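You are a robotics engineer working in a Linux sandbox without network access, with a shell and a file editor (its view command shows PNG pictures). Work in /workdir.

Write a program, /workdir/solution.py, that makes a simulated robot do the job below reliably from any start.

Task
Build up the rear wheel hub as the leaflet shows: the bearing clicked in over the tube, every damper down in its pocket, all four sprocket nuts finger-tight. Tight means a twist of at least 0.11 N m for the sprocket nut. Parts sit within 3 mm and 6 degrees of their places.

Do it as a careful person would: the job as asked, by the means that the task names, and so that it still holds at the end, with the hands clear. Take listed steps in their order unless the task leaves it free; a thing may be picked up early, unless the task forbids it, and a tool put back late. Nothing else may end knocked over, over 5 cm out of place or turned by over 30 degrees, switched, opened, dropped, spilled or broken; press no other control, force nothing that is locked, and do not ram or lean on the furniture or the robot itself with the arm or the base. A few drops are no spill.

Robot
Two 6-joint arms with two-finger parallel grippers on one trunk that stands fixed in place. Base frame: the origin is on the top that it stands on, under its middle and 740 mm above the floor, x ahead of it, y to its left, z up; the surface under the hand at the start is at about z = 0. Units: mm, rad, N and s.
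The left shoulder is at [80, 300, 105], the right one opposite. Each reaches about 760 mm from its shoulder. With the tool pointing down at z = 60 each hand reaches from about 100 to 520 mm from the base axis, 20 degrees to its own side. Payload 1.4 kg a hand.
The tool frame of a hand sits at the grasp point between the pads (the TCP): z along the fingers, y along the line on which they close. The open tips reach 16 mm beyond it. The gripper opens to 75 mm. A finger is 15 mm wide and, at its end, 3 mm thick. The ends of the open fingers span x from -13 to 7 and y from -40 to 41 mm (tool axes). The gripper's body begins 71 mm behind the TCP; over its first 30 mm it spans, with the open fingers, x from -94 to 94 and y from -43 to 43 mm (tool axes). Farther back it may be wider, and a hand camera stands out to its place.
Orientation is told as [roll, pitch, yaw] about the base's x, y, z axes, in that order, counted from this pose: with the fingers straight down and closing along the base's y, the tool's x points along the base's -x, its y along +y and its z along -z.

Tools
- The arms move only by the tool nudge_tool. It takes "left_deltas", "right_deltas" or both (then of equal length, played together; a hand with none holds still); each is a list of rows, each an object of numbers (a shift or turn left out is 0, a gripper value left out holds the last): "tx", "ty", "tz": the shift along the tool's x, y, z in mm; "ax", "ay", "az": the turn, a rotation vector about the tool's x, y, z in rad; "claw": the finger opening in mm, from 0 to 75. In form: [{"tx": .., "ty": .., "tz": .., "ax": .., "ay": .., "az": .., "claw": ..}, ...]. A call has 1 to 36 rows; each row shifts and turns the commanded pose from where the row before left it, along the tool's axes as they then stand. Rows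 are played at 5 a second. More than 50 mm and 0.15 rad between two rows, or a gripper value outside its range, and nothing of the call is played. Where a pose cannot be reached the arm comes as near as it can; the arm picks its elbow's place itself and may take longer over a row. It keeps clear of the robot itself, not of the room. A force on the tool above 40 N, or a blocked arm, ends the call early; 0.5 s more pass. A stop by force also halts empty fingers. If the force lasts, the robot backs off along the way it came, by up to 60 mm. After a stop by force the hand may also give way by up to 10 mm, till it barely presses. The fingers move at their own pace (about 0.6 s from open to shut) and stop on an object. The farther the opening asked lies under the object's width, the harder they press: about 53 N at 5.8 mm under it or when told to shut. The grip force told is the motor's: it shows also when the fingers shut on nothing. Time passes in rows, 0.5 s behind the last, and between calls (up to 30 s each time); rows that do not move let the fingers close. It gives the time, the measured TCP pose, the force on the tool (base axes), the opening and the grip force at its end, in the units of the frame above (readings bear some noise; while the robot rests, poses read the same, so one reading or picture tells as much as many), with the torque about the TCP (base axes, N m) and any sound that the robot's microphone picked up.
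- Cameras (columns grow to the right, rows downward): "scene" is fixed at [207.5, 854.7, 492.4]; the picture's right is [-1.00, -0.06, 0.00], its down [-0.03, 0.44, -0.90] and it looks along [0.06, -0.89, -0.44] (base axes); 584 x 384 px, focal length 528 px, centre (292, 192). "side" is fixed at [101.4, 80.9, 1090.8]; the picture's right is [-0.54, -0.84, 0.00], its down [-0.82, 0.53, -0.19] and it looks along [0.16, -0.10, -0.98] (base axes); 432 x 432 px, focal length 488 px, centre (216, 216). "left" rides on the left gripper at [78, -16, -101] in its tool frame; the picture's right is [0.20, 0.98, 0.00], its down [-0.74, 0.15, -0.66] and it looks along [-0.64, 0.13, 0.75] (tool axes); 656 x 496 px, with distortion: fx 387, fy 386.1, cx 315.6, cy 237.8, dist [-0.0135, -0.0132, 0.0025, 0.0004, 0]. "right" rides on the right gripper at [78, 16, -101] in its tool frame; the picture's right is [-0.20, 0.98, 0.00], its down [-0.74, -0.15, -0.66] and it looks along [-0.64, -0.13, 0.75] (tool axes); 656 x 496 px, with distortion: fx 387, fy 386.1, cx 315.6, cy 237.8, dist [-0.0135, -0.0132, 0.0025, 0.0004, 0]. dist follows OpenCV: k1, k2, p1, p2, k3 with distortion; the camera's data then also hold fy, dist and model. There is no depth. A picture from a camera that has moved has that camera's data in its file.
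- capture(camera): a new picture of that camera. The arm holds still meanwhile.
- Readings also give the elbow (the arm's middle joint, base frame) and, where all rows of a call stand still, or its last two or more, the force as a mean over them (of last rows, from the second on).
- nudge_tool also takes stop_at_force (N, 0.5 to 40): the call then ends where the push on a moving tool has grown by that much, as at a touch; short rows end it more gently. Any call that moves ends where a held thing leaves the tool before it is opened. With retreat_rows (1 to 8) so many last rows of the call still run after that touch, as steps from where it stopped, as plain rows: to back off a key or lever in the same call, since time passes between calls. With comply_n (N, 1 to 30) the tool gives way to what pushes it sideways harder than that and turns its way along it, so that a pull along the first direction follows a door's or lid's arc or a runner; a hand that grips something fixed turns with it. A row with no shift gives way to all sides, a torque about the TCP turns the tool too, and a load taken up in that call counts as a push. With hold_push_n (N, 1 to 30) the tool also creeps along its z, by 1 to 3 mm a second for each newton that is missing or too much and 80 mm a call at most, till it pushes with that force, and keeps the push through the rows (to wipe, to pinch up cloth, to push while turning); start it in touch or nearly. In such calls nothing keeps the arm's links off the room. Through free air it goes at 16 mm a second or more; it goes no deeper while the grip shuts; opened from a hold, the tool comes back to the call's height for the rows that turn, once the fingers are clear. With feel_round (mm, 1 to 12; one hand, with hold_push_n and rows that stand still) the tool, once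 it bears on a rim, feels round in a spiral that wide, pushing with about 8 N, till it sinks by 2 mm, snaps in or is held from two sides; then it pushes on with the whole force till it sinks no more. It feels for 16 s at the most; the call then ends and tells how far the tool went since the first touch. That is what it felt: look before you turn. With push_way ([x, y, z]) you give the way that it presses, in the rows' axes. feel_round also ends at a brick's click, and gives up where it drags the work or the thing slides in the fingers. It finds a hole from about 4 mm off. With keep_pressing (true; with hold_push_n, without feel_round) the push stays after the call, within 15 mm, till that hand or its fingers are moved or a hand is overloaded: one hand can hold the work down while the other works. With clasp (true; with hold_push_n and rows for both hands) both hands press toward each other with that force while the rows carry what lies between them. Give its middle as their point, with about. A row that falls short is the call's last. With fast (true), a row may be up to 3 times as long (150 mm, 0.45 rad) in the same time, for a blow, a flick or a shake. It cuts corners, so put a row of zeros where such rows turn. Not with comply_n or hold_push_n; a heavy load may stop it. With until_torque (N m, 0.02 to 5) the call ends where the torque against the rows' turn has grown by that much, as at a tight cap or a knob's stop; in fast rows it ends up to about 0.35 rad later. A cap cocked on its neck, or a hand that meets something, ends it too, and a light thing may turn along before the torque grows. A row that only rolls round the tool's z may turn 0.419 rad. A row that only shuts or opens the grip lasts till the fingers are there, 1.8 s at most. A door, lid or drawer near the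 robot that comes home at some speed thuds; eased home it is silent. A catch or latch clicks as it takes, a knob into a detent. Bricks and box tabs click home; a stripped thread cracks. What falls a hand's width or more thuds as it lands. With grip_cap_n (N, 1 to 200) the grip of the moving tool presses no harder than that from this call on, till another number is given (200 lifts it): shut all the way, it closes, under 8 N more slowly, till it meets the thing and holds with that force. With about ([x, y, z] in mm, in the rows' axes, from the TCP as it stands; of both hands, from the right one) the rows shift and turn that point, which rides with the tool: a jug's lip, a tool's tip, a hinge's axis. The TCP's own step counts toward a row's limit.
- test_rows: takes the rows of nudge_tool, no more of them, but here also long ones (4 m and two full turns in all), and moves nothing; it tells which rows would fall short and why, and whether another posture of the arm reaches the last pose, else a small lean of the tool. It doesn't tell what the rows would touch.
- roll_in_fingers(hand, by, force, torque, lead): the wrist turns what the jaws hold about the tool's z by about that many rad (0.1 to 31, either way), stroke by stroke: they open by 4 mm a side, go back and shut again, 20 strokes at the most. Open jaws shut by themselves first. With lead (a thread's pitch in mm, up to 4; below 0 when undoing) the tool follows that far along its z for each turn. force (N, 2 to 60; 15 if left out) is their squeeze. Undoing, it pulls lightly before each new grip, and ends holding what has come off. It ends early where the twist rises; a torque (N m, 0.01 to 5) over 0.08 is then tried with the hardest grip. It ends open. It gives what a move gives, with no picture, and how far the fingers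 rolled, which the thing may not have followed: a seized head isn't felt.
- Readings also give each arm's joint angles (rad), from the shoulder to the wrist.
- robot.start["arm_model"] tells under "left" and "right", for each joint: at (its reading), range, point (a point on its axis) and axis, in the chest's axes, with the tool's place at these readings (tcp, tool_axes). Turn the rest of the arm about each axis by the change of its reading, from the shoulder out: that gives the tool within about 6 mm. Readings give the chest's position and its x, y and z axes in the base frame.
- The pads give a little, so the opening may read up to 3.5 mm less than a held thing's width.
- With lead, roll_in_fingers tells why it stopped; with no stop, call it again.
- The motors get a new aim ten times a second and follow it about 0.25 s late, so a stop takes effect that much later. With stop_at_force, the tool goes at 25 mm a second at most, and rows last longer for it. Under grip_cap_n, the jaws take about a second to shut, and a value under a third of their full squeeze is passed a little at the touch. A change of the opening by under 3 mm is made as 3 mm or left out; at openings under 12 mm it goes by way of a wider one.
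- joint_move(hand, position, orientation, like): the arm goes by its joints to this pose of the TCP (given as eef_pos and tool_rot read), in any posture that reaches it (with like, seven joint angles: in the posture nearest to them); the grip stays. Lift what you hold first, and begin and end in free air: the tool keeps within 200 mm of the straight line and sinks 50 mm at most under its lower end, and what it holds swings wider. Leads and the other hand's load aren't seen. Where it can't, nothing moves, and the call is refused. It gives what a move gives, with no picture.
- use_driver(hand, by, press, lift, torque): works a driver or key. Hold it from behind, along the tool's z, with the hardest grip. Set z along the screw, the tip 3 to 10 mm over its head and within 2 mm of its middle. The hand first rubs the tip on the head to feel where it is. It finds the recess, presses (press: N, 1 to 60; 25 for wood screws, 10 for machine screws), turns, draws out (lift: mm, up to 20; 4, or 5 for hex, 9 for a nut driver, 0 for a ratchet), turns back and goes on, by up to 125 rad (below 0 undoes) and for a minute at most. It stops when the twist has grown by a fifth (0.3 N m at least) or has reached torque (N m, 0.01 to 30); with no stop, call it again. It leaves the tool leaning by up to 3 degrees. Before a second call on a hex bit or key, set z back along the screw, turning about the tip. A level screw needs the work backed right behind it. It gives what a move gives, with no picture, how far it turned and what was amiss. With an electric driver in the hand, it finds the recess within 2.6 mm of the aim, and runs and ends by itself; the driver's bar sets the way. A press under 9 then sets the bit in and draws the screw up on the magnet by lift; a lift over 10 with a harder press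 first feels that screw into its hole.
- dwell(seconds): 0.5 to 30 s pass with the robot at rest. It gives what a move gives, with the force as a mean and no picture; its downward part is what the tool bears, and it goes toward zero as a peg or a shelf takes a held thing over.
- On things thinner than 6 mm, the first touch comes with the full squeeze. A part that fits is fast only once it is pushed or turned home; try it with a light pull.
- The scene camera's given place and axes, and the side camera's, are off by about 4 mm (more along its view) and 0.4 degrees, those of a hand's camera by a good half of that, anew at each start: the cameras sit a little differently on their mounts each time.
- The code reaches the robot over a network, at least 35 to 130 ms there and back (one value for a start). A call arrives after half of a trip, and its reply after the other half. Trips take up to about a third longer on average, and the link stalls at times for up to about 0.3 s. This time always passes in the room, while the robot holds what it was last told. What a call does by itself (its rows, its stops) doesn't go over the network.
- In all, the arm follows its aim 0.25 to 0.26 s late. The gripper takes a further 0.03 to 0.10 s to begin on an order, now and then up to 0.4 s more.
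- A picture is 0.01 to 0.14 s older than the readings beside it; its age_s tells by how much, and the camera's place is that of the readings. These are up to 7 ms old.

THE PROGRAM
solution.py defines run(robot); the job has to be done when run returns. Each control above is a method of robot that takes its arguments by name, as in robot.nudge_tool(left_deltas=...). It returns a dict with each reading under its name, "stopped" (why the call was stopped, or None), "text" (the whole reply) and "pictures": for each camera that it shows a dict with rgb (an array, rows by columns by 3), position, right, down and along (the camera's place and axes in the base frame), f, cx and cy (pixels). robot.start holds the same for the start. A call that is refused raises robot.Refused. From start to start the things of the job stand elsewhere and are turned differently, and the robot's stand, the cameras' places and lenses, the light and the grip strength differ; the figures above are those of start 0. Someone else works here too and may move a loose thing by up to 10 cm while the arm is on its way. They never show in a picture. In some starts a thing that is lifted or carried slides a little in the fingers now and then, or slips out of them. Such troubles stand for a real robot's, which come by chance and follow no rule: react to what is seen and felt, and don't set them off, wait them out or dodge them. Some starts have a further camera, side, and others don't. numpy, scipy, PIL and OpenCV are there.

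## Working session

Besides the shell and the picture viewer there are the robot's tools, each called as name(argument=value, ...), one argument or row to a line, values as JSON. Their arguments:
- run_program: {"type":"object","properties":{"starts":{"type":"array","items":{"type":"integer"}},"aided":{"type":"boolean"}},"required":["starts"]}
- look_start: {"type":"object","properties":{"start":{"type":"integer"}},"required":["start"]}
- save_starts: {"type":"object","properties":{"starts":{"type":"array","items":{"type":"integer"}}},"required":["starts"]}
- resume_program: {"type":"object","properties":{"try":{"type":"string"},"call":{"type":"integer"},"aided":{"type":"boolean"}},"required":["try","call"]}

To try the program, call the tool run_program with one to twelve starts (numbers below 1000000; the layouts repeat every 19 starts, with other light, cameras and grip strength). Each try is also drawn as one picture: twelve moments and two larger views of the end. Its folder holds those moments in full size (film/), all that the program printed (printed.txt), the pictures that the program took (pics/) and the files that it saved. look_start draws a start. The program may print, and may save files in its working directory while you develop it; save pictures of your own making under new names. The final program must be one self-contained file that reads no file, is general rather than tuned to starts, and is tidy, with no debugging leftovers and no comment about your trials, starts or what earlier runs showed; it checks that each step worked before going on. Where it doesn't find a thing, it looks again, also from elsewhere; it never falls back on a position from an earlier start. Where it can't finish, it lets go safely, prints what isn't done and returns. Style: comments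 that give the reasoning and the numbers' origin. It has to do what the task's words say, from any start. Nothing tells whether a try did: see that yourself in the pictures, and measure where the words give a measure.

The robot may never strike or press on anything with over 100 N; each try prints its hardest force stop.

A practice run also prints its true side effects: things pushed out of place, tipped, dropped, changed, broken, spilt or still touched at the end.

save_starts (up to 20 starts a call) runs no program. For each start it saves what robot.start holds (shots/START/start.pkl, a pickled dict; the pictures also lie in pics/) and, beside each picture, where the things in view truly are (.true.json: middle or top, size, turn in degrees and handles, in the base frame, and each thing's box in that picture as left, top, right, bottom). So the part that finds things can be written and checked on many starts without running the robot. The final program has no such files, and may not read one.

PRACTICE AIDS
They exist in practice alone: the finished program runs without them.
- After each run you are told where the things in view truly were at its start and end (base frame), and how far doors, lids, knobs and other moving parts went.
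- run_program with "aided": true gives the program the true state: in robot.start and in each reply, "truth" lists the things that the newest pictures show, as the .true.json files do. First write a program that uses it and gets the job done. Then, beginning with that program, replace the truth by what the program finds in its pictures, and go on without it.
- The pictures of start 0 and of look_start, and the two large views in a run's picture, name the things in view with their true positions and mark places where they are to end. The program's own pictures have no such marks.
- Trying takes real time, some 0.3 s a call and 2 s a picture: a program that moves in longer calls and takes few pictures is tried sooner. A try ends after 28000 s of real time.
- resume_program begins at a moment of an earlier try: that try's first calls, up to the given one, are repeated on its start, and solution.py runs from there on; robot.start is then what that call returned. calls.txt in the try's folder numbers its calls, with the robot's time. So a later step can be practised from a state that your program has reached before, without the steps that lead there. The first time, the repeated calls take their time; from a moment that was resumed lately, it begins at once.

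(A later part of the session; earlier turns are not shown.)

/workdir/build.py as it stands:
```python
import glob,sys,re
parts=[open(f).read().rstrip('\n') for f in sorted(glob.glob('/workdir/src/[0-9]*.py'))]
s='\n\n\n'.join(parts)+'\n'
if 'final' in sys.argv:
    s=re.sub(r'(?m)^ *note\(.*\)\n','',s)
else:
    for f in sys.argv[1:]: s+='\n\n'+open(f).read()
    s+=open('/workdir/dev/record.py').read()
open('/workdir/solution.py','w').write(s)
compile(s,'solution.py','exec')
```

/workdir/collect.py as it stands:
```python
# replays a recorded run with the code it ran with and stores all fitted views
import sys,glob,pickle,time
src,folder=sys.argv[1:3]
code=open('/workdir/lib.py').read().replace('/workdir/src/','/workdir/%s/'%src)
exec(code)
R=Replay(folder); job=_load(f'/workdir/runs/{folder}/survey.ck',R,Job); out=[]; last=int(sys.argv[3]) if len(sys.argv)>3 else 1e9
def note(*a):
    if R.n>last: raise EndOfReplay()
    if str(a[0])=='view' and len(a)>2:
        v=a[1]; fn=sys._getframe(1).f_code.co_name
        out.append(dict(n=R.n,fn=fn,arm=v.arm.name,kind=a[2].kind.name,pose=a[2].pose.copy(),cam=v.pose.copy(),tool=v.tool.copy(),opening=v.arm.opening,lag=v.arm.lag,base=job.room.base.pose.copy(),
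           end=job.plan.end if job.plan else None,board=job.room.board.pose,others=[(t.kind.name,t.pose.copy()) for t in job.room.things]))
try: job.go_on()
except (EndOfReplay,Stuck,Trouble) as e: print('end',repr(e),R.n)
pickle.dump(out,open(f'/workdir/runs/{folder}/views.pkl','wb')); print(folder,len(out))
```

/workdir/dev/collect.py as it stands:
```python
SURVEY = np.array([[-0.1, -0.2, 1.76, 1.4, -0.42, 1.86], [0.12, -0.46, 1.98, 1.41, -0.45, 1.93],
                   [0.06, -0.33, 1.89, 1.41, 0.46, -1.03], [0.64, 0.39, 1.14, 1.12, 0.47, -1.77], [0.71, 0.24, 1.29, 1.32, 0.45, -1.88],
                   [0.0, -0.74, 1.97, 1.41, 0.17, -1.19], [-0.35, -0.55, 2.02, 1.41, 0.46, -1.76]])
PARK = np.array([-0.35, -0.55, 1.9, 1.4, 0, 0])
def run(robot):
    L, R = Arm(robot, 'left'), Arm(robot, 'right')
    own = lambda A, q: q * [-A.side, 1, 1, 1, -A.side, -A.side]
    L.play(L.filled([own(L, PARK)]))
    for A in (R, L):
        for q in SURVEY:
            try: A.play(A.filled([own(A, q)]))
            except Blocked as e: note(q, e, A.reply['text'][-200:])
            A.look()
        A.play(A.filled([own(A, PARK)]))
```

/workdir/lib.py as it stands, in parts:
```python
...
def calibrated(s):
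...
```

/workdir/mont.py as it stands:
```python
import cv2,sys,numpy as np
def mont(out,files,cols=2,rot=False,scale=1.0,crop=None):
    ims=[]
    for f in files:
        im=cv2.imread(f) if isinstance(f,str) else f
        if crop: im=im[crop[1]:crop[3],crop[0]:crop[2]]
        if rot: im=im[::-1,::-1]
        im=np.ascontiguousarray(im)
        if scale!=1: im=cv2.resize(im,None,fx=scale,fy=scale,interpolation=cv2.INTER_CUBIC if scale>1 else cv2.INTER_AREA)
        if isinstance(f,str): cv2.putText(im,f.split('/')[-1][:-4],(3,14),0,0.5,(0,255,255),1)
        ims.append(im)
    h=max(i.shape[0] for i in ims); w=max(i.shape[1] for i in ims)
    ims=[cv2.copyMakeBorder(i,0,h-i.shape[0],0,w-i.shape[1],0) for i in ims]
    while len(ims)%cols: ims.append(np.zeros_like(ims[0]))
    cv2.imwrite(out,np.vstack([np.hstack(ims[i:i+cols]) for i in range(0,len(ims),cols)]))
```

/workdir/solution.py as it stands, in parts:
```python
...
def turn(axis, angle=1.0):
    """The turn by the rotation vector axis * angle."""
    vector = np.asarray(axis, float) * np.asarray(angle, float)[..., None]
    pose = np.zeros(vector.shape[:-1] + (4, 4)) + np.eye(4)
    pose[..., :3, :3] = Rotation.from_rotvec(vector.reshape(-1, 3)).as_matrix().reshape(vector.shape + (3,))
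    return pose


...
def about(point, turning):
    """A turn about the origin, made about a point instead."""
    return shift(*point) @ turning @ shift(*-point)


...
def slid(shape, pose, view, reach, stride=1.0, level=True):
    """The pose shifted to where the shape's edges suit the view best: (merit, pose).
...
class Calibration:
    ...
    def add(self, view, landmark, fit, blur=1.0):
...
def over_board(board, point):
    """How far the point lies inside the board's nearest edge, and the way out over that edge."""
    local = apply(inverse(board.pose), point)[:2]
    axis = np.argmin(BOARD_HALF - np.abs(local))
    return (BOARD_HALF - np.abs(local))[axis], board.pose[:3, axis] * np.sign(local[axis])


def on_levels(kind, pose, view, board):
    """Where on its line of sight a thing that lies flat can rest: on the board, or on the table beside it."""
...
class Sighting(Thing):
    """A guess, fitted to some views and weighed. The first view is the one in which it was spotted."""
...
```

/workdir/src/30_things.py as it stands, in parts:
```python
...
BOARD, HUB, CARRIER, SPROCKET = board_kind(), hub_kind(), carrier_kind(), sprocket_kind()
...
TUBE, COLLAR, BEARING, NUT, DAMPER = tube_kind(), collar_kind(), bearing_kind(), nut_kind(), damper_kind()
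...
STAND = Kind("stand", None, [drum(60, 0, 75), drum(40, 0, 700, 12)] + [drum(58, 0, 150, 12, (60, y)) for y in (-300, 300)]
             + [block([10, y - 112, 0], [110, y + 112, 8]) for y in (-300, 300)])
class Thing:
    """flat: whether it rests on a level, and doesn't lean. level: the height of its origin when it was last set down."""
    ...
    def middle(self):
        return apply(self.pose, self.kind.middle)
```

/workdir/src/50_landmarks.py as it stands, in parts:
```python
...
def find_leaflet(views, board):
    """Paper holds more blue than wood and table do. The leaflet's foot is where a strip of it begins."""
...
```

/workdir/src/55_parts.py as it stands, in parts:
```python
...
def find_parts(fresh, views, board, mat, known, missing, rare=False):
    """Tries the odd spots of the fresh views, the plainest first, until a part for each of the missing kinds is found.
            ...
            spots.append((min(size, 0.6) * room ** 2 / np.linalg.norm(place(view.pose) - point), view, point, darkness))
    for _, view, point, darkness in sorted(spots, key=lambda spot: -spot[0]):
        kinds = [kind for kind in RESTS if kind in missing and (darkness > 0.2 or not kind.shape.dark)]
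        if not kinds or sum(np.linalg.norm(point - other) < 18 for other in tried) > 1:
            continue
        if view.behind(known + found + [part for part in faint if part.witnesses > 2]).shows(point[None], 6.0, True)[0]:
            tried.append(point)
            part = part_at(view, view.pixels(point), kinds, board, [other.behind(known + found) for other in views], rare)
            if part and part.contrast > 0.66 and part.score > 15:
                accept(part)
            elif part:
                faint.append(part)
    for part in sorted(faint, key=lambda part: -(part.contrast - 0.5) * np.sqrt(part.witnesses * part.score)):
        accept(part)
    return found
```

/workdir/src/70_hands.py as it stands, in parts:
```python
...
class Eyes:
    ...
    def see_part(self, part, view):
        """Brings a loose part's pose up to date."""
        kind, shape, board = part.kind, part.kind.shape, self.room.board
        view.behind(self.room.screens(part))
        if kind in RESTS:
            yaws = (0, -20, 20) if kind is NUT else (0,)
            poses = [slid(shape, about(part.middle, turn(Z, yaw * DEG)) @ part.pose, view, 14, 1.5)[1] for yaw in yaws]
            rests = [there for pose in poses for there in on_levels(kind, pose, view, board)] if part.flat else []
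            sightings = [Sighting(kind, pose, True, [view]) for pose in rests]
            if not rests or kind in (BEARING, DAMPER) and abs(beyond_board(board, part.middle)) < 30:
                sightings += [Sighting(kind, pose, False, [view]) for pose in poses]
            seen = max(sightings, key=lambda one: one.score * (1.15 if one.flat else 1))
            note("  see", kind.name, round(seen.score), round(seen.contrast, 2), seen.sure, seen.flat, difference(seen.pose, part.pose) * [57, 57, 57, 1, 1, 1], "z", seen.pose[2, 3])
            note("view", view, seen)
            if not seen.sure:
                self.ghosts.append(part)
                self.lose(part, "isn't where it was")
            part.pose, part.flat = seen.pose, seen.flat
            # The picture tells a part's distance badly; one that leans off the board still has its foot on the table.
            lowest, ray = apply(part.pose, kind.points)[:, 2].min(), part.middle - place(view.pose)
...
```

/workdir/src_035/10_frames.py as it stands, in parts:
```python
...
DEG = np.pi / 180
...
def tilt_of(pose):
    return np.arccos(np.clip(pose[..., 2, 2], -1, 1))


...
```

```bash
cd /workdir; cat > t5.py <<'EOF'
from lib import *
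import sys
def note(*a): pass
for s in sys.argv[1:]:
    arms,views,L,T,W=calibrated(s); board=L[BOARD]; t=time.time()
    known=[L[HUB],L[CARRIER],L[SPROCKET],find_leaflet(views,board),Thing(STAND,np.eye(4))]
    F=find_parts(views,views,board,L[HUB].pose,known,[TUBE,BEARING,COLLAR]+[DAMPER,NUT]*4)
    print('==',s,int(s)%19,len(F),round(time.time()-t),'s')
    for f in F:
        name,p,tr=min(T,key=lambda x:np.linalg.norm(x[1]-f.middle))
        if name!=f.kind.name or np.linalg.norm(p-f.middle)>2.5 or tilt_of(f.pose)>.1: print('  ',f.kind.name,f.middle.round(),'tilt',int(tilt_of(f.pose)/DEG),'| true',name,tr['tilt'],'err %.1f'%np.linalg.norm(p-f.middle),'views',f.witnesses,'s %d c %.2f'%(f.score,f.contrast),'' if name==f.kind.name and np.linalg.norm(p-f.middle)<4 else 'BAD')
EOF
(timeout 570 python3 t5.py 23 24 25 26 27 >/tmp/a.txt &  timeout 570 python3 t5.py 29 31 34 35 37 > /tmp/b.txt; wait); cat /tmp/a.txt /tmp/b.txt
```

```text
   at [ 236.28 -352.92   15.  ] 2 5 collar 0 57 0.9 True
   at [455.   -77.84  15.  ] 3 5 damper 0 116 0.86 True
   at [ 201.88 -203.56   15.  ] 3 5 nut 0 34 0.83 True
   at [ 425.26 -196.83   15.  ] 3 5 damper 0 115 0.81 True
   at [ 460.19 -386.25   15.  ] 3 5 damper 0 107 0.85 True
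   at [ 113.5  -109.49   15.  ] 3 1 bearing 0 81 0.71 True
   at [421.29  19.32  15.  ] 3 5 nut 0 21 0.74 True
   at [ 456.5  -477.84   15.  ] 3 20 damper 23 59 0.68 True
   at [ 291.71 -384.27   15.  ] 3 5 nut 0 27 0.83 True
   at [194.8  -44.06  15.  ] 2 5 tube 89 47 0.7 True
   at [ 215.23 -292.78   15.  ] 3 5 nut 100 1 0.41 False
   at [ 215.23 -314.56   15.  ] 3 5 nut 100 0 0.39 False
   at [343.45 287.59  15.  ] 3 5 nut 99 -4 0.33 False
   at [460.1  289.17  15.  ] 3 5 nut 100 -3 0.35 False
   at [379.13 289.57  15.  ] 3 5 nut 100 -5 0.3 False
   at [396.97 224.16  15.  ] 1 6 nut 100 8 0.62 True
== 23 4 11 52 s
   damper [ 452. -473.   16.] tilt 23 | true damper 24 err 0.7 views 3 s 59 c 0.68 
   tube [180. -44.   9.] tilt 89 | true tube 90 err 0.7 views 2 s 47 c 0.70 
   nut [395. 230.  19.] tilt 100 | true nut 0 err 213.5 views 1 s 8 c 0.62 BAD
   at [ 145.74 -263.09   15.  ] 3 5 collar 0 62 0.81 True
   at [ 277.75 -249.73   15.  ] 3 5 damper 0 141 0.87 True
   at [ 373.04 -378.19   15.  ] 3 20 damper 20 66 0.67 True
   at [444.73 111.65  15.  ] 3 5 damper 0 110 0.82 True
   at [125.13 -41.08  15.  ] 2 5 bearing 0 75 0.7 True
   at [287.9  -95.68  15.  ] 3 5 nut 0 25 0.75 True
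   at [ 486.6  -196.89   15.  ] 3 20 damper 34 60 0.65 True
   at [164.97 -91.71  15.  ] 3 20 tube 0 45 0.68 True
   at [149.11  13.38  15.  ] 2 5 nut 0 22 0.72 True
   at [458.84  48.99  15.  ] 3 20 nut 0 17 0.67 True
   at [ 486.03 -336.56   15.  ] 3 5 nut 179 20 0.7 True
   at [374.89 204.72  15.  ] 1 8 damper 0 10 0.45 False
   at [214.33 139.3   15.  ] 1 8 damper 52 8 0.46 False
   at [396.84 335.1   15.  ] 1 5 damper 0 18 0.55 False
== 24 5 11 117 s
   damper [ 369. -378.   17.] tilt 20 | true damper 22 err 0.5 views 3 s 66 c 0.67 
   nut [ 479. -339.   19.] tilt 179 | true nut 0 err 1.6 views 3 s 20 c 0.70 
   damper [ 489. -192.   19.] tilt 34 | true damper 35 err 2.3 views 3 s 60 c 0.65 
   at [ 195.46 -263.1    15.  ] 3 5 collar 0 53 0.8 True
   at [ 235.65 -173.89   15.  ] 3 5 bearing 0 118 0.84 True
   at [ 306.96 -102.58   15.  ] 3 5 damper 0 132 0.86 True
   at [ 414.69 -297.46   15.  ] 3 5 damper 0 124 0.83 True
   at [ 406.  -100.6   15. ] 3 5 damper 0 126 0.89 True
   at [ 385.56 -215.57   15.  ] 3 5 damper 0 117 0.83 True
   at [ 168.81 -123.52   15.  ] 3 5 tube 0 51 0.75 True
   at [ 270.14 -323.24   15.  ] 3 4 nut 99 0 0.39 False
   at [175.    16.31  15.  ] 2 5 nut 0 27 0.82 True
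   at [439.14 163.11  15.  ] 3 5 nut 0 25 0.77 True
   at [ 220.31 -320.85   15.  ] 3 5 nut 99 2 0.44 False
   at [498.48 -28.39  15.  ] 3 20 nut 100 14 0.64 True
   at [ 293.65 -322.83   15.  ] 3 18 nut 100 5 0.49 False
   at [ 502.45 -196.99   15.  ] 3 5 nut 0 19 0.73 True
   at [ 209.32 -237.36   15.  ] 1 9 nut 100 14 0.66 True
   at [223.16 304.7   15.  ] 2 5 nut 100 0 0.38 False
   at [ 448.24 -326.8    15.  ] 3 5 nut 100 -1 0.38 False
   at [ 434.37 -326.8    15.  ] 1 8 nut 99 17 0.71 True
== 25 6 11 43 s
   nut [ 425. -316.   19.] tilt 99 | true damper 0 err 19.0 views 1 s 17 c 0.71 BAD
   at [ 195.44 -261.14   15.  ] 3 20 collar 0 34 0.7 True
   at [ 299.55 -328.86   15.  ] 3 5 damper 0 111 0.82 True
   at [ 287.86 -202.36   15.  ] 3 5 damper 0 132 0.84 True
   at [ 188.11 -158.05   15.  ] 3 20 tube 89 36 0.64 True
   at [458.97   8.43  15.  ] 3 5 damper 0 108 0.82 True
   at [189.1  -30.31  15.  ] 3 4 bearing 21 106 0.79 True
   at [ 456.06 -307.07   15.  ] 3 5 damper 0 115 0.8 True
   at [ 299.08 -136.26   15.  ] 3 5 nut 0 27 0.79 True
   at [ 341.39 -257.86   15.  ] 3 5 nut 0 21 0.73 True
   at [417.17 -71.96  15.  ] 3 5 nut 0 22 0.75 True
   at [ 97.47 -36.18  15.  ] 2 5 nut 0 25 0.76 True
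   at [ 250.02 -364.52   15.  ] 3 5 tube 90 0 0.39 False
   at [303.89 107.52  15.  ] 1 8 tube 89 10 0.5 False
   at [266.21 101.57  15.  ] 1 8 tube 89 9 0.48 False
   at [207.27 205.68  15.  ] 2 5 tube 89 4 0.43 False
   at [369.69 205.68  15.  ] 1 4 tube 89 14 0.68 True
   at [412.66 283.59  15.  ] 3 12 tube 90 15 0.54 False
   at [401.96 300.72  15.  ] 3 12 tube 90 16 0.54 False
   at [272.57 101.63  15.  ] 1 7 tube 90 5 0.45 False
   at [396.8  301.43  15.  ] 1 7 tube 89 19 0.53 False
   at [324.13 245.29  15.  ] 1 5 tube 90 22 0.65 True
   at [403.36 237.37  15.  ] 1 3 tube 89 14 0.68 True
== 26 7 11 90 s
   bearing [192. -19.  12.] tilt 21 | true bearing 21 err 0.5 views 3 s 106 c 0.79 
   tube [ 182. -160.   10.] tilt 89 | true tube 90 err 5.2 views 3 s 36 c 0.64 BAD
   at [ 215.74 -175.86   15.  ] 3 5 bearing 0 117 0.82 True
   at [ 321.48 -224.08   15.  ] 3 5 damper 0 134 0.84 True
   at [ 147.91 -332.41   15.  ] 2 5 collar 0 64 0.8 True
   at [ 138.49 -187.75   15.  ] 2 5 tube 0 51 0.74 True
   at [427.21 -87.8   15.  ] 3 5 damper 0 97 0.76 True
   at [ 408.67 -368.32   15.  ] 3 5 damper 0 115 0.82 True
   at [ 242.2  -396.51   15.  ] 1 10 damper 19 68 0.68 True
   at [353.68 119.59  15.  ] 3 5 nut 0 22 0.74 True
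   at [ 293.71 -386.16   15.  ] 3 5 nut 0 24 0.78 True
   at [389.09  19.34  15.  ] 3 5 nut 0 20 0.73 True
   at [135.31 -65.92  15.  ] 2 5 nut 0 24 0.73 True
== 27 8 11 42 s
   damper [ 242. -417.   19.] tilt 19 | true damper 19 err 2.2 views 1 s 68 c 0.68 
```

```bash
cd /workdir; sed -i 's/if part and part.contrast > 0.66 and part.score > 15:/if part and part.contrast > 0.66 and part.score * part.witnesses > 36:/' src/55_parts.py; sed -i 's/^def note(\*a): pass/import lib; lib.note=lambda *a: None/; s/round(time.time()-t),.s.)/round(time.time()-t),"s",flush=True)/' t5.py; (timeout 500 python3 -u t5.py 29 31 >/tmp/a.txt &  timeout 500 python3 -u t5.py 34 35 37 > /tmp/b.txt; wait); cat /tmp/a.txt /tmp/b.txt
```

```text
== 29 10 11 113 s
   damper [ 279. -226.   19.] tilt 15 | true damper 16 err 0.8 views 3 s 80 c 0.66 
   bearing [194. -45.  13.] tilt 22 | true bearing 21 err 1.2 views 3 s 79 c 0.71 
   damper [492. 105.  18.] tilt 18 | true damper 36 err 2.3 views 3 s 67 c 0.65 
   nut [501. 207.   8.] tilt 100 | true nut 101 err 1.4 views 3 s 11 c 0.58 
   nut [ 201. -210.    7.] tilt 100 | true nut 97 err 2.7 views 2 s 14 c 0.59 
== 31 12 11 58 s
   bearing [ 202. -133.   12.] tilt 23 | true bearing 22 err 0.5 views 2 s 121 c 0.80 
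== 34 15 10 138 s
   bearing [124. -46.   8.] tilt 0 | true bearing 0 err 2.5 views 3 s 69 c 0.69 
   damper [ 491. -352.   19.] tilt 19 | true damper 19 err 3.1 views 3 s 73 c 0.67 
== 35 16 11 124 s
   tube [ 126. -107.    9.] tilt 89 | true tube 90 err 0.7 views 3 s 36 c 0.64 
   damper [ 248. -429.   17.] tilt 22 | true damper 22 err 1.2 views 2 s 46 c 0.57 
== 37 18 10 227 s
   collar [ 196. -235.   11.] tilt 90 | true collar 90 err 0.7 views 3 s 35 c 0.70 
   damper [ 278. -323.   19.] tilt 28 | true damper 30 err 1.6 views 3 s 48 c 0.58 
```

```bash
cd /workdir; python3 - <<'EOF'
p='src/70_hands.py'; s=open(p).read()
i=s.index("            yaws = (0, -20, 20) if kind is NUT"); j=s.index("            seen = max(sightings, key=lambda one: one.score * (1.15")
s=s[:i]+'''            def starts(axis, angles):
                return [slid(shape, about(part.middle, turn(axis, angle * DEG)) @ part.pose, view, 14, 1.5)[1] for angle in angles]

            inside, outward = over_board(board, part.middle)
            poses = starts(Z, (0, -20, 20) if kind is NUT else (0,))
            rests = [there for pose in poses for there in on_levels(kind, pose, view, board)] if part.flat else []
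            sightings = [Sighting(kind, pose, True, [view]) for pose in rests]
            if not rests or kind in (BEARING, DAMPER) and abs(inside) < 30:
                sightings += [Sighting(kind, pose, False, [view]) for pose in poses + starts(np.cross(Z, outward), (-12, 12, 22))]
'''+s[j:]
open(p,'w').write(s)
EOF
python3 build.py; python3 -c "import ast;ast.parse(open('solution.py').read())"; python3 -m pyflakes solution.py 2>&1 | head
```

```text
python3.13: No module named pyflakes
```

```bash
cd /workdir; cat > lint.py <<'EOF'
import ast,builtins,symtable,sys,re
src=open('/workdir/solution.py').read(); top=symtable.symtable(src,'s','exec')
G={s.get_name() for s in top.get_symbols() if s.is_assigned() or s.is_imported() or s.is_namespace()}|set(dir(builtins))|{'note','_rec'}
used=set()
def walk(t):
    for s in t.get_symbols():
        if s.is_referenced() and (s.is_global() or t is top):
            used.add(s.get_name())
            if s.get_name() not in G: print('undefined',s.get_name(),'in',t.get_name())
        if t.get_type()=='function' and s.is_local() and not s.is_referenced() and not s.get_name().startswith(('_','.')) and not any(s.get_name() in [x.get_name() for x in c.get_symbols()] for c in t.get_children()): print('unused',s.get_name(),'in',t.get_name())
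    for c in t.get_children(): walk(c)
walk(top)
print('unused globals',sorted(G-used-set(dir(builtins))))
tree=ast.parse(src); attrs={n.attr for n in ast.walk(tree) if isinstance(n,ast.Attribute) and isinstance(n.ctx,ast.Load)}
print('unused methods',[f.name for c in tree.body if isinstance(c,ast.ClassDef) for f in c.body if isinstance(f,ast.FunctionDef) and f.name not in attrs and not f.name.startswith('__')])
print('unread attrs',sorted({n.attr for n in ast.walk(tree) if isinstance(n,ast.Attribute) and isinstance(n.ctx,ast.Store)}-attrs))
defs={f.name for c in tree.body if isinstance(c,ast.ClassDef) for f in c.body if isinstance(f,ast.FunctionDef)}|{n.attr for n in ast.walk(tree) if isinstance(n,ast.Attribute) and isinstance(n.ctx,ast.Store)}
print('unknown',sorted({n.attr for n in ast.walk(tree) if isinstance(n,ast.Attribute) and isinstance(n.value,ast.Name) and n.value.id in('self','arm','plan','room','seat','grip','part','view','kind')}-defs))
EOF
python3 lint.py; sed -n '/def start_nut/,/^def run/p' src/80_job.py
```

```text
unused spacing in outline
unused edges in fourfold
unused phase in fourfold
unused count in seen_from
unused self in sample
unused thick in finger_slice
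unused opening in finger_solids
unused side in hand_points
unused rings in bearing_kind
unused radius in level
unused marks in filled
unused arms in solve
unused colours in round_centres
unused lift in fit_big
unused view in big_thing_in
unused outward in guesses_at
unused spread in likeliest
unused ring in clear_views
unused darkness in odd_spots
unused crowded in odd_spots
unused these in besides
unused kinds in loose
unused height in damper_grips
unused overlap in damper_grips
unused leans in damper_grips
unused point in fingertips_on
unused opening in fingertips_on
unused filled in seating
unused upright in putting
unused turned in raising
unused grips in raising
unused levels in seek
unused axis in starts
unused reach in fitted
unused middle in see_seated
unused self in let_go
unused self in peck
unused self in turn_held
unused self in withdraw
unused s in persistent_id
unused s in persistent_load
unused globals ['_io', '_load', '_os', '_sys']
unused methods ['persistent_id']
unread attrs []
unknown []
    def start_nut(self, plan):
        """Stands the nut on its stud, where it drops by 4 mm if it is well centred, and starts its thread."""
        arm, seat = plan.arm, plan.seat
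        self.approach(plan)
        last, aim = None, self.tool_over(plan, 0)
        for _ in range(14):
            self.peck(arm, last, aim, seat.entry)
            step = self.standing(plan, seat.enough)
            if (-step[5] > seat.enough or np.linalg.norm(step[3:5]) < 1.5) and self.thread_takes(plan):
                return self.let_go(arm, NUT_CLEAR)
            last, aim = aim, self.corrected(plan, aim, step)
        raise Trouble("the nut doesn't take the thread")

    def thread_takes(self, plan):
        """Turns the nut under a push of some 8 N, and tells whether it then stays down under a pull of 10 N."""
        arm = plan.arm
        self.room.assembly.append(plan.part)
        self.turn_held(arm, -np.arange(1, 16) * 7 * DEG, np.clip(5 - arm.lag, 0, 3))
        before = self.offset(plan, arm.look())
        note("   turned", before[3:], "lag", float(arm.lag))
        arm.glide(shift(z=arm.lag + 6) @ arm.wanted, 4.0)
        after = self.offset(plan, arm.look())
        note("   pulled", after[3:], "lag", float(arm.lag))
        if after[5] - before[5] < 1.8 and after[5] < -1.5:
            arm.glide(shift(z=-4) @ arm.wanted, 4.0)
            return True
        self.room.assembly.remove(plan.part)
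        return False

    def screw(self, plan):
        """Runs the nut down in strokes, fast while it is well above the sprocket, and tightens it."""
        arm, grip, seat, nut = plan.arm, plan.grip, plan.seat, plan.part
        depth = np.clip(place(self.room.base.pose @ plan.end)[2] - place(nut.pose)[2], 2.5, seat.depth)
        onto = self.room.base.pose @ shift(z=-depth) @ plan.end @ grip.tool
        if np.linalg.norm(place(onto) - place(arm.wanted)) > 14:
            self.travel(arm, lifted(arm.joints_for(shift(z=16) @ onto), 0.03), NUT_CLEAR + 4)
            self.see_base(arm.look())
            onto = self.room.base.pose @ shift(z=-depth) @ plan.end @ grip.tool
            arm.glide(shift(z=14) @ onto)
            arm.glide(onto, 4.0)
        arm.trim, free, gain = np.zeros(6), 0.04, 0.0
        for _ in range(22):
            seen = self.nut_depth(plan, depth + gain)
            stalled = gain > 0 and seen is not None and seen - depth < 0.3 * gain
            depth = depth + gain if seen is None else seen
            nut.pose = self.room.base.pose @ shift(z=-depth) @ plan.end
            here = nut.pose @ turn(Z, yaw_of(inverse(nut.pose) @ arm.wanted @ inverse(grip.tool)))
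            able = able_turns(arm, grip, here, (0, -1), 0.035)
            back, fore = (np.cumprod(way).sum() * TURN_STEPS[1] for way in (able[:0:-1], able[1:]))
            if back + fore < 45 * DEG:
                raise Trouble("there is no room to turn the nut")
            # A light grip that meets the seat slips over the nut's corners; only a full one can tighten it.
            fast = depth < seat.depth - 0.7 and not stalled

            def turned(angles, lead, sink=0.0):
                return arm.joints_for(here @ shift(z=-sink - lead * (angles + back) / (2 * np.pi)) @ turn(Z, -angles) @ grip.tool)

            backs = np.linspace(0, -back, int(back / 0.4) + 2)[1:]
            arm.play(np.vstack([arm.goal, turned(np.r_[backs, -back, -back], 0)]), {0: NUT_CLEAR, len(backs) + 2: NUT_LIGHT * fast}, fast=True)
            if arm.opening < (NUT_LIGHT + 0.6 if fast else 7):
                self.room.assembly.remove(nut)
                self.lose(nut, "has come off its stud")
            fores = np.linspace(-back, fore, int((back + fore) / (0.4 if fast else 0.12)) + 2)[1:]
            options = {"fast": True, "until_torque": 0.3} if fast else {"until_torque": 0.15}
            gain = PITCH * (back + fore) / (2 * np.pi)
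            # One that stays at the top of its stud hasn't found the thread, and gets a push.
            if arm.play(turned(np.r_[fores, fore], PITCH, 4.0 * (stalled and depth < 7)), **options):
                free = min(arm.twist, 0.07) if fast else free
                note("  stroke", round(back / DEG), round(fore / DEG), fast, arm.opening, arm.twist)
            elif self.tighten(plan, free):
                depth = self.nut_depth(plan, seat.depth - 1)
                arm.set_claw(NUT_CLEAR)
                if depth is not None and depth < seat.depth - 1.5:
                    raise Trouble("the nut jams on its stud")
                nut.pose = self.room.base.pose @ shift(z=-seat.depth) @ plan.end
                return self.withdraw(arm, 16)
        raise Trouble("the nut doesn't come tight")

    def tighten(self, plan, free):
        """Goes on in small steps, and tells whether the nut is tight. free: the twist that is read while it spins.

        The task asks for 0.11 N m. The wheel starts to turn along on its mat at about 0.3 N m.
        """
        arm, start, opening = plan.arm, self.fit_base(plan.arm.look()), plan.arm.opening
        for _ in range(7):
            axis = place(arm.wanted @ inverse(plan.grip.tool))
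            path = arm.joints_for(about(axis, turn(Z, [-0.06, -0.06])) @ arm.wanted)
            if joint_room(path).min() < 0.0:
                return False
            arm.play(path)
            twist, along = arm.twist - free, -yaw_of(inverse(start) @ self.fit_base(arm.look()))
            note("  tighten", arm.twist, "free", free, "along", float(along / DEG), arm.opening)
            # A nut that forces the full grip apart, or drags the wheel round, won't take much more.
            if twist > 0.22 or twist > 0.14 and (arm.opening > opening + 0.6 or along > 3 * DEG):
                return True
            if along > 6 * DEG:
                break
        return False


def run(robot):
```

```bash
cd /workdir; rm -rf src_036; cp -r src src_036
```

```text
(no output)
```

run_program(
  starts=[42,44,48,56,57],
)

```text
start 42: the program ran to its end; ended at 1117 s after 432 calls; force stops 1, the hardest at 44 N; side effects: none; picture: runs/036_start42/film.png
truly, at the start (base frame, mm): long distance tube middle [179.0, -45.0, 9.0], turned 90.0 degrees; black rubber damper middle [451.0, -82.0, 22.0], turned -175.0 degrees; black rubber damper middle [444.0, -199.0, 22.0], turned -81.0 degrees; black rubber damper middle [478.0, -393.0, 22.0], turned 82.0 degrees; black rubber damper middle [444.0, -476.0, 16.0], turned -105.0 degrees; sprocket carrier middle [280.0, 70.0, 33.0], turned -90.0 degrees; gold sprocket middle [392.0, 182.0, 29.0], turned -90.0 degrees; short black axle collar middle [234.0, -347.0, 24.0], turned 61.0 degrees; orange wheel bearing middle [109.0, -122.0, 6.0], turned -48.0 degrees; sprocket nut middle [507.0, 32.0, 7.0], turned 178.0 degrees; sprocket nut middle [418.0, 14.0, 19.0], turned -159.0 degrees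; sprocket nut middle [197.0, -205.0, 7.0], turned 68.0 degrees; sprocket nut middle [286.0, -386.0, 19.0], turned 149.0 degrees; orange shop t-shirt middle [408.0, 483.0, 44.0], its own corners (two of the hem, then the upper outer ends) [[400.0, 577.0, 3.0], [426.0, 473.0, 2.0], [279.0, 564.0, 12.0], [467.0, 552.0, 1.0]], the middle of its top edge [376.0, 373.0, 5.0], 12% lying open; rear wheel hub middle [315.0, -90.0, 49.0], turned -90.0 degrees; hub parts board middle [350.0, -90.0, 13.0], turned -90.0 degrees
truly, at the end (base frame, mm): long distance tube middle [316.0, -90.0, 48.0], turned 47.0 degrees; black rubber damper middle [276.0, -91.0, 72.0], turned 180.0 degrees; black rubber damper middle [314.0, -129.0, 72.0], turned -90.0 degrees; black rubber damper middle [315.0, -51.0, 72.0], turned 90.0 degrees; black rubber damper middle [444.0, -476.0, 16.0], turned -104.0 degrees; sprocket carrier middle [280.0, 70.0, 33.0], turned -90.0 degrees; gold sprocket middle [392.0, 182.0, 29.0], turned -90.0 degrees; short black axle collar middle [234.0, -347.0, 24.0], turned 61.0 degrees; orange wheel bearing middle [315.0, -90.0, 76.0], turned -166.0 degrees; sprocket nut middle [507.0, 32.0, 7.0], turned 178.0 degrees; sprocket nut middle [418.0, 14.0, 19.0], turned -159.0 degrees; sprocket nut middle [197.0, -205.0, 7.0], turned 68.0 degrees; sprocket nut middle [286.0, -386.0, 19.0], turned 149.0 degrees; rear wheel hub middle [315.0, -90.0, 49.0], turned -90.0 degrees; hub parts board middle [350.0, -90.0, 13.0], turned -90.0 degrees; orange shop t-shirt middle [408.0, 483.0, 44.0], its own corners (two of the hem, then the upper outer ends) [[400.0, 577.0, 3.0], [426.0, 473.0, 2.0], [279.0, 564.0, 12.0], [467.0, 552.0, 1.0]], the middle of its top edge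 [376.0, 373.0, 5.0], 12% lying open
('watchdog')
                                                     ^^^^^^^^^^^^^^^^^^^^^^^^^^^^^^
RuntimeError: watchdog

start 44: the program ran to its end; ended at 2301 s after 1178 calls; force stops 0; side effects: none; picture: runs/036_start44/film.png
truly, at the start (base frame, mm): long distance tube middle [175.0, -115.0, 22.0], turned 116.0 degrees; black rubber damper middle [426.0, -86.0, 22.0], turned 96.0 degrees; black rubber damper middle [300.0, -101.0, 22.0], turned 162.0 degrees; black rubber damper middle [412.0, -202.0, 22.0], turned -90.0 degrees; black rubber damper middle [415.0, -291.0, 22.0], turned -44.0 degrees; sprocket carrier middle [280.0, 220.0, 33.0], turned -90.0 degrees; gold sprocket middle [392.0, 332.0, 29.0], turned -90.0 degrees; short black axle collar middle [197.0, -256.0, 12.0], turned 27.0 degrees; orange wheel bearing middle [224.0, -163.0, 18.0], turned -161.0 degrees; sprocket nut middle [499.0, -14.0, 8.0], turned -12.0 degrees; sprocket nut middle [428.0, 172.0, 19.0], turned -175.0 degrees; sprocket nut middle [169.0, 20.0, 7.0], turned -124.0 degrees; sprocket nut middle [504.0, -184.0, 7.0], turned -61.0 degrees; rear wheel hub middle [315.0, 60.0, 49.0], turned -90.0 degrees; hub parts board middle [350.0, 60.0, 13.0], turned -90.0 degrees; hub leaflet middle [627.0, 71.0, 133.0], turned -89.0 degrees
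truly, at the end (base frame, mm): long distance tube middle [316.0, 60.0, 48.0], turned 148.0 degrees; black rubber damper middle [317.0, 99.0, 72.0], turned 90.0 degrees; black rubber damper middle [277.0, 61.0, 72.0], turned 180.0 degrees; black rubber damper middle [317.0, 21.0, 72.0], turned -90.0 degrees; black rubber damper middle [355.0, 61.0, 72.0], turned 0.0 degrees; sprocket carrier middle [318.0, 62.0, 89.0], turned 180.0 degrees; gold sprocket middle [318.0, 62.0, 94.0], turned -180.0 degrees; short black axle collar middle [197.0, -256.0, 12.0], turned 27.0 degrees; orange wheel bearing middle [316.0, 60.0, 76.0], turned -88.0 degrees; sprocket nut middle [499.0, -14.0, 8.0], turned -12.0 degrees; sprocket nut middle [286.0, 94.0, 103.0], turned -72.0 degrees; sprocket nut middle [286.0, 30.0, 103.0], turned -95.0 degrees; sprocket nut middle [350.0, 30.0, 103.0], turned 29.0 degrees; hub leaflet middle [627.0, 71.0, 133.0], turned -89.0 degrees; hub parts board middle [350.0, 60.0, 13.0], turned -90.0 degrees; rear wheel hub middle [316.0, 60.0, 49.0], turned -90.0 degrees
('watchdog')
                                                     ^^^^^^^^^^^^^^^^^^^^^^^^^^^^^^
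RuntimeError: watchdog

start 48: the program ran to its end; ended at 2361 s after 700 calls; force stops 0; side effects: none; picture: runs/036_start48/film.png
truly, at the start (base frame, mm): long distance tube middle [183.0, 35.0, 22.0], turned 89.0 degrees; black rubber damper middle [495.0, 107.0, 17.0], turned -4.0 degrees; black rubber damper middle [310.0, -54.0, 22.0], turned 114.0 degrees; black rubber damper middle [283.0, -222.0, 19.0], turned 177.0 degrees; black rubber damper middle [404.0, -232.0, 10.0], turned 65.0 degrees; sprocket carrier middle [280.0, 320.0, 33.0], turned -90.0 degrees; gold sprocket middle [392.0, 432.0, 29.0], turned -90.0 degrees; short black axle collar middle [257.0, -139.0, 24.0], turned 69.0 degrees; orange wheel bearing middle [198.0, -41.0, 12.0], turned 1.0 degrees; sprocket nut middle [506.0, 208.0, 8.0], turned -3.0 degrees; sprocket nut middle [378.0, 27.0, 19.0], turned -14.0 degrees; sprocket nut middle [140.0, 76.0, 7.0], turned -170.0 degrees; sprocket nut middle [204.0, -209.0, 8.0], turned 75.0 degrees; rear wheel hub middle [315.0, 160.0, 49.0], turned -90.0 degrees; hub parts board middle [350.0, 160.0, 13.0], turned -90.0 degrees; hub leaflet middle [623.0, 179.0, 133.0], turned -90.0 degrees
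truly, at the end (base frame, mm): long distance tube middle [315.0, 160.0, 48.0], turned 134.0 degrees; black rubber damper middle [354.0, 161.0, 72.0], turned 1.0 degrees; black rubber damper middle [314.0, 199.0, 72.0], turned 90.0 degrees; black rubber damper middle [314.0, 121.0, 72.0], turned -91.0 degrees; black rubber damper middle [404.0, -232.0, 10.0], turned 65.0 degrees; sprocket carrier middle [280.0, 320.0, 33.0], turned -90.0 degrees; gold sprocket middle [392.0, 432.0, 29.0], turned -90.0 degrees; short black axle collar middle [257.0, -139.0, 24.0], turned 69.0 degrees; orange wheel bearing middle [315.0, 160.0, 76.0], turned -29.0 degrees; sprocket nut middle [506.0, 208.0, 8.0], turned -3.0 degrees; sprocket nut middle [378.0, 27.0, 19.0], turned -14.0 degrees; sprocket nut middle [140.0, 76.0, 7.0], turned -170.0 degrees; sprocket nut middle [204.0, -209.0, 8.0], turned 75.0 degrees; rear wheel hub middle [315.0, 160.0, 49.0], turned -90.0 degrees; hub parts board middle [350.0, 160.0, 13.0], turned -90.0 degrees; hub leaflet middle [626.0, 178.0, 133.0], turned -90.0 degrees
('watchdog')
                                                     ^^^^^^^^^^^^^^^^^^^^^^^^^^^^^^
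RuntimeError: watchdog

start 56: the program ran to its end; ended at 1590 s after 852 calls; force stops 2, the hardest at 56 N; side effects: rh nut is still touched; rh sprocket is still touched; picture: runs/036_start56/film.png
truly, at the start (base frame, mm): long distance tube middle [179.0, 89.0, 22.0], turned -57.0 degrees; black rubber damper middle [498.0, 6.0, 19.0], turned -19.0 degrees; black rubber damper middle [373.0, -153.0, 22.0], turned -163.0 degrees; black rubber damper middle [270.0, -319.0, 18.0], turned 113.0 degrees; black rubber damper middle [475.0, -202.0, 22.0], turned -57.0 degrees; sprocket carrier middle [280.0, 220.0, 33.0], turned -90.0 degrees; gold sprocket middle [392.0, 332.0, 29.0], turned -90.0 degrees; short black axle collar middle [186.0, -231.0, 11.0], turned 90.0 degrees; orange wheel bearing middle [143.0, -27.0, 6.0], turned 71.0 degrees; sprocket nut middle [460.0, -94.0, 19.0], turned -4.0 degrees; sprocket nut middle [381.0, -82.0, 19.0], turned -72.0 degrees; sprocket nut middle [231.0, -146.0, 19.0], turned -27.0 degrees; sprocket nut middle [442.0, -332.0, 7.0], turned 88.0 degrees; rear wheel hub middle [315.0, 60.0, 49.0], turned -90.0 degrees; hub parts board middle [350.0, 60.0, 13.0], turned -90.0 degrees; hub leaflet middle [625.0, 60.0, 133.0], turned -90.0 degrees
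truly, at the end (base frame, mm): long distance tube middle [219.0, 17.0, 47.0], turned 24.0 degrees; black rubber damper middle [185.0, 40.0, 66.0], turned 141.0 degrees; black rubber damper middle [246.0, -9.0, 76.0], turned -39.0 degrees; black rubber damper middle [192.0, -14.0, 67.0], turned -128.0 degrees; black rubber damper middle [239.0, 47.0, 75.0], turned 52.0 degrees; sprocket carrier middle [213.0, 16.0, 87.0], turned -128.0 degrees; gold sprocket middle [212.0, 16.0, 93.0], turned -127.0 degrees; short black axle collar middle [186.0, -231.0, 11.0], turned 90.0 degrees; orange wheel bearing middle [215.0, 16.0, 75.0], turned 107.0 degrees; sprocket nut middle [122.0, -29.0, 75.0], turned -89.0 degrees; sprocket nut middle [381.0, -81.0, 19.0], turned -72.0 degrees; sprocket nut middle [167.0, 11.0, 95.0], turned 135.0 degrees; sprocket nut middle [215.0, -29.0, 109.0], turned -96.0 degrees; rear wheel hub middle [220.0, 16.0, 48.0], turned -39.0 degrees; hub parts board middle [350.0, 61.0, 13.0], turned -90.0 degrees; orange shop t-shirt middle [408.0, 633.0, 44.0], its own corners (two of the hem, then the upper outer ends) [[400.0, 727.0, 3.0], [426.0, 623.0, 2.0], [279.0, 714.0, 12.0], [467.0, 702.0, 1.0]], the middle of its top edge [376.0, 523.0, 5.0], 12% lying open
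('watchdog')
                                                     ^^^^^^^^^^^^^^^^^^^^^^^^^^^^^^
RuntimeError: watchdog

start 57: the program ran to its end; ended at 960 s after 661 calls; force stops 0; side effects: none; picture: runs/036_start57/film.png
truly, at the start (base frame, mm): long distance tube middle [217.0, 50.0, 34.0], turned -81.0 degrees; black rubber damper middle [478.0, -142.0, 22.0], turned 29.0 degrees; black rubber damper middle [449.0, 37.0, 22.0], turned -144.0 degrees; black rubber damper middle [339.0, -272.0, 22.0], turned -81.0 degrees; black rubber damper middle [435.0, -333.0, 22.0], turned 110.0 degrees; sprocket carrier middle [280.0, 170.0, 33.0], turned -90.0 degrees; gold sprocket middle [392.0, 282.0, 29.0], turned -90.0 degrees; short black axle collar middle [263.0, -274.0, 24.0], turned -95.0 degrees; orange wheel bearing middle [149.0, 13.0, 6.0], turned -129.0 degrees; sprocket nut middle [390.0, -129.0, 19.0], turned 40.0 degrees; sprocket nut middle [439.0, -205.0, 19.0], turned 172.0 degrees; sprocket nut middle [197.0, -106.0, 7.0], turned -58.0 degrees; sprocket nut middle [242.0, -336.0, 19.0], turned 88.0 degrees; orange shop t-shirt middle [408.0, 583.0, 44.0], its own corners (two of the hem, then the upper outer ends) [[400.0, 677.0, 3.0], [426.0, 573.0, 2.0], [279.0, 664.0, 12.0], [467.0, 652.0, 1.0]], the middle of its top edge [376.0, 473.0, 5.0], 12% lying open; rear wheel hub middle [315.0, 10.0, 49.0], turned -90.0 degrees; hub parts board middle [350.0, 10.0, 13.0], turned -90.0 degrees
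truly, at the end (base frame, mm): long distance tube middle [315.0, 12.0, 48.0], turned -81.0 degrees; black rubber damper middle [317.0, 50.0, 72.0], turned 89.0 degrees; black rubber damper middle [354.0, 11.0, 72.0], turned -2.0 degrees; black rubber damper middle [314.0, -28.0, 72.0], turned -91.0 degrees; black rubber damper middle [276.0, 13.0, 72.0], turned 179.0 degrees; sprocket carrier middle [315.0, 12.0, 89.0], turned 177.0 degrees; gold sprocket middle [315.0, 11.0, 94.0], turned -92.0 degrees; short black axle collar middle [316.0, 11.0, 103.0], turned -23.0 degrees; orange wheel bearing middle [315.0, 11.0, 76.0], turned 170.0 degrees; sprocket nut middle [282.0, -19.0, 103.0], turned 136.0 degrees; sprocket nut middle [346.0, -21.0, 103.0], turned -152.0 degrees; sprocket nut middle [285.0, 45.0, 103.0], turned -52.0 degrees; sprocket nut middle [349.0, 42.0, 103.0], turned 145.0 degrees; orange shop t-shirt middle [408.0, 583.0, 44.0], its own corners (two of the hem, then the upper outer ends) [[400.0, 677.0, 3.0], [426.0, 573.0, 2.0], [279.0, 664.0, 12.0], [467.0, 652.0, 1.0]], the middle of its top edge [376.0, 473.0, 5.0], 12% lying open; rear wheel hub middle [315.0, 11.0, 49.0], turned -91.0 degrees; hub parts board middle [350.0, 10.0, 13.0], turned -90.0 degrees
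```

```bash
cd /workdir; for s in 42 44 48 56 57; do echo == $s; grep -n "TROUBLE\|PLAN\|checkpoint\|  > \|seek" runs/036_start$s/log.txt | grep -v "torque grew\|heard: snap" | cut -c1-210 | awk 'NR<=42'; done > /tmp/o.txt; sed -n '/== 42/,/== 44/p' /tmp/o.txt; grep -c . runs/036_start*/log.txt; tail -qn1 runs/036_start*/log.txt
```

```text
== 42
29:[35 383s]   seek ['nut'] right [450.  43. 227.] []
31:[38 397s]   seek ['nut'] right [ 435. -303.  221.] [('nut', array([412., 111.,  19.]), 99)]
32:[38 397s] checkpoint survey
33:[38 407s] PLAN tube [181. -43.   9.] 89 left lean 78 cost 25.82 False [170. -60.  10.]
38:[56 458s] PLAN tube [170. -60.  10.] 90 left lean 48 cost 7.07 False [250. 200.  34.]
43:[73 497s] PLAN tube [250. 200.  34.] 0 left lean -16 cost 2.61 True [ 0.  0. 78.]
72:[111 572s] checkpoint left12
73:[111 572s] PLAN bearing [ 113. -121.    6.] 0 right lean 0 cost 2.49 True [ 0.  0. 72.]
97:[144 634s] checkpoint left11
98:[144 636s] PLAN damper [ 450. -193.   21.] 0 right lean -8 cost 2.4 True [ -0. -38.  80.]
117:[176 694s] checkpoint left10
118:[176 695s] PLAN damper [ 487. -386.   22.] 0 right lean -8 cost 2.46 True [ 0. 38. 80.]
137:[207 753s] checkpoint left9
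138:[207 753s] PLAN damper [455. -75.  22.] 0 right lean 8 cost 3.17 True [-38.   0.  80.]
154:[225 787s] TROUBLE the damper has tipped in the fingers
156:[229 804s]     > nudge_tool stops so far: 1, the hardest at 44 N / stopped in row 5 (right hand): the force on the tool passed its limit at 44 N (the readings are from after the stop); the commanded pose is
157:[229 804s] TROUBLE stopped in row 5 (right hand): the force on the tool passed its limit at 44 N (the readings are from after the stop); the commanded pose is now the measured one
158:[230 807s]     > nudge_tool stops so far: 1, the hardest at 44 N
159:[231 810s]     > nudge_tool stops so far: 1, the hardest at 44 N
161:[233 819s]     > nudge_tool stops so far: 1, the hardest at 44 N
162:[234 821s]     > nudge_tool stops so far: 1, the hardest at 44 N
163:[235 823s]     > nudge_tool stops so far: 1, the hardest at 44 N
164:[236 824s]     > nudge_tool stops so far: 1, the hardest at 44 N
165:[237 826s]     > nudge_tool stops so far: 1, the hardest at 44 N
166:[237 827s] PLAN damper [ 150. -120.   10.] 0 right lean 0 cost 2.17 True [-38.   0.  80.]
167:[239 835s]     > nudge_tool stops so far: 1, the hardest at 44 N
168:[240 836s]     > nudge_tool stops so far: 1, the hardest at 44 N
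170:[242 839s]     > nudge_tool stops so far: 1, the hardest at 44 N
171:[243 840s]     > nudge_tool stops so far: 1, the hardest at 44 N
172:[244 841s]     > nudge_tool stops so far: 1, the hardest at 44 N
173:[245 842s]     > nudge_tool stops so far: 1, the hardest at 44 N
174:[246 844s]     > nudge_tool stops so far: 1, the hardest at 44 N
176:[247 846s]     > nudge_tool stops so far: 1, the hardest at 44 N
179:[250 851s]     > nudge_tool stops so far: 1, the hardest at 44 N
182:[252 855s]     > nudge_tool stops so far: 1, the hardest at 44 N
187:[254 861s]     > nudge_tool stops so far: 1, the hardest at 44 N
191:[256 867s]     > nudge_tool stops so far: 1, the hardest at 44 N
192:[257 868s]     > nudge_tool stops so far: 1, the hardest at 44 N
193:[258 869s]     > nudge_tool stops so far: 1, the hardest at 44 N
194:[260 872s]     > nudge_tool stops so far: 1, the hardest at 44 N
195:[261 874s]     > nudge_tool stops so far: 1, the hardest at 44 N
197:[263 876s]     > nudge_tool stops so far: 1, the hardest at 44 N
== 44
runs/036_start42/log.txt:384
runs/036_start44/log.txt:665
runs/036_start48/log.txt:455
runs/036_start56/log.txt:761
runs/036_start57/log.txt:528
[432 2106s] end
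[1178 4500s] end
[700 4510s] end
[852 4153s] end
[661 3047s] end
```

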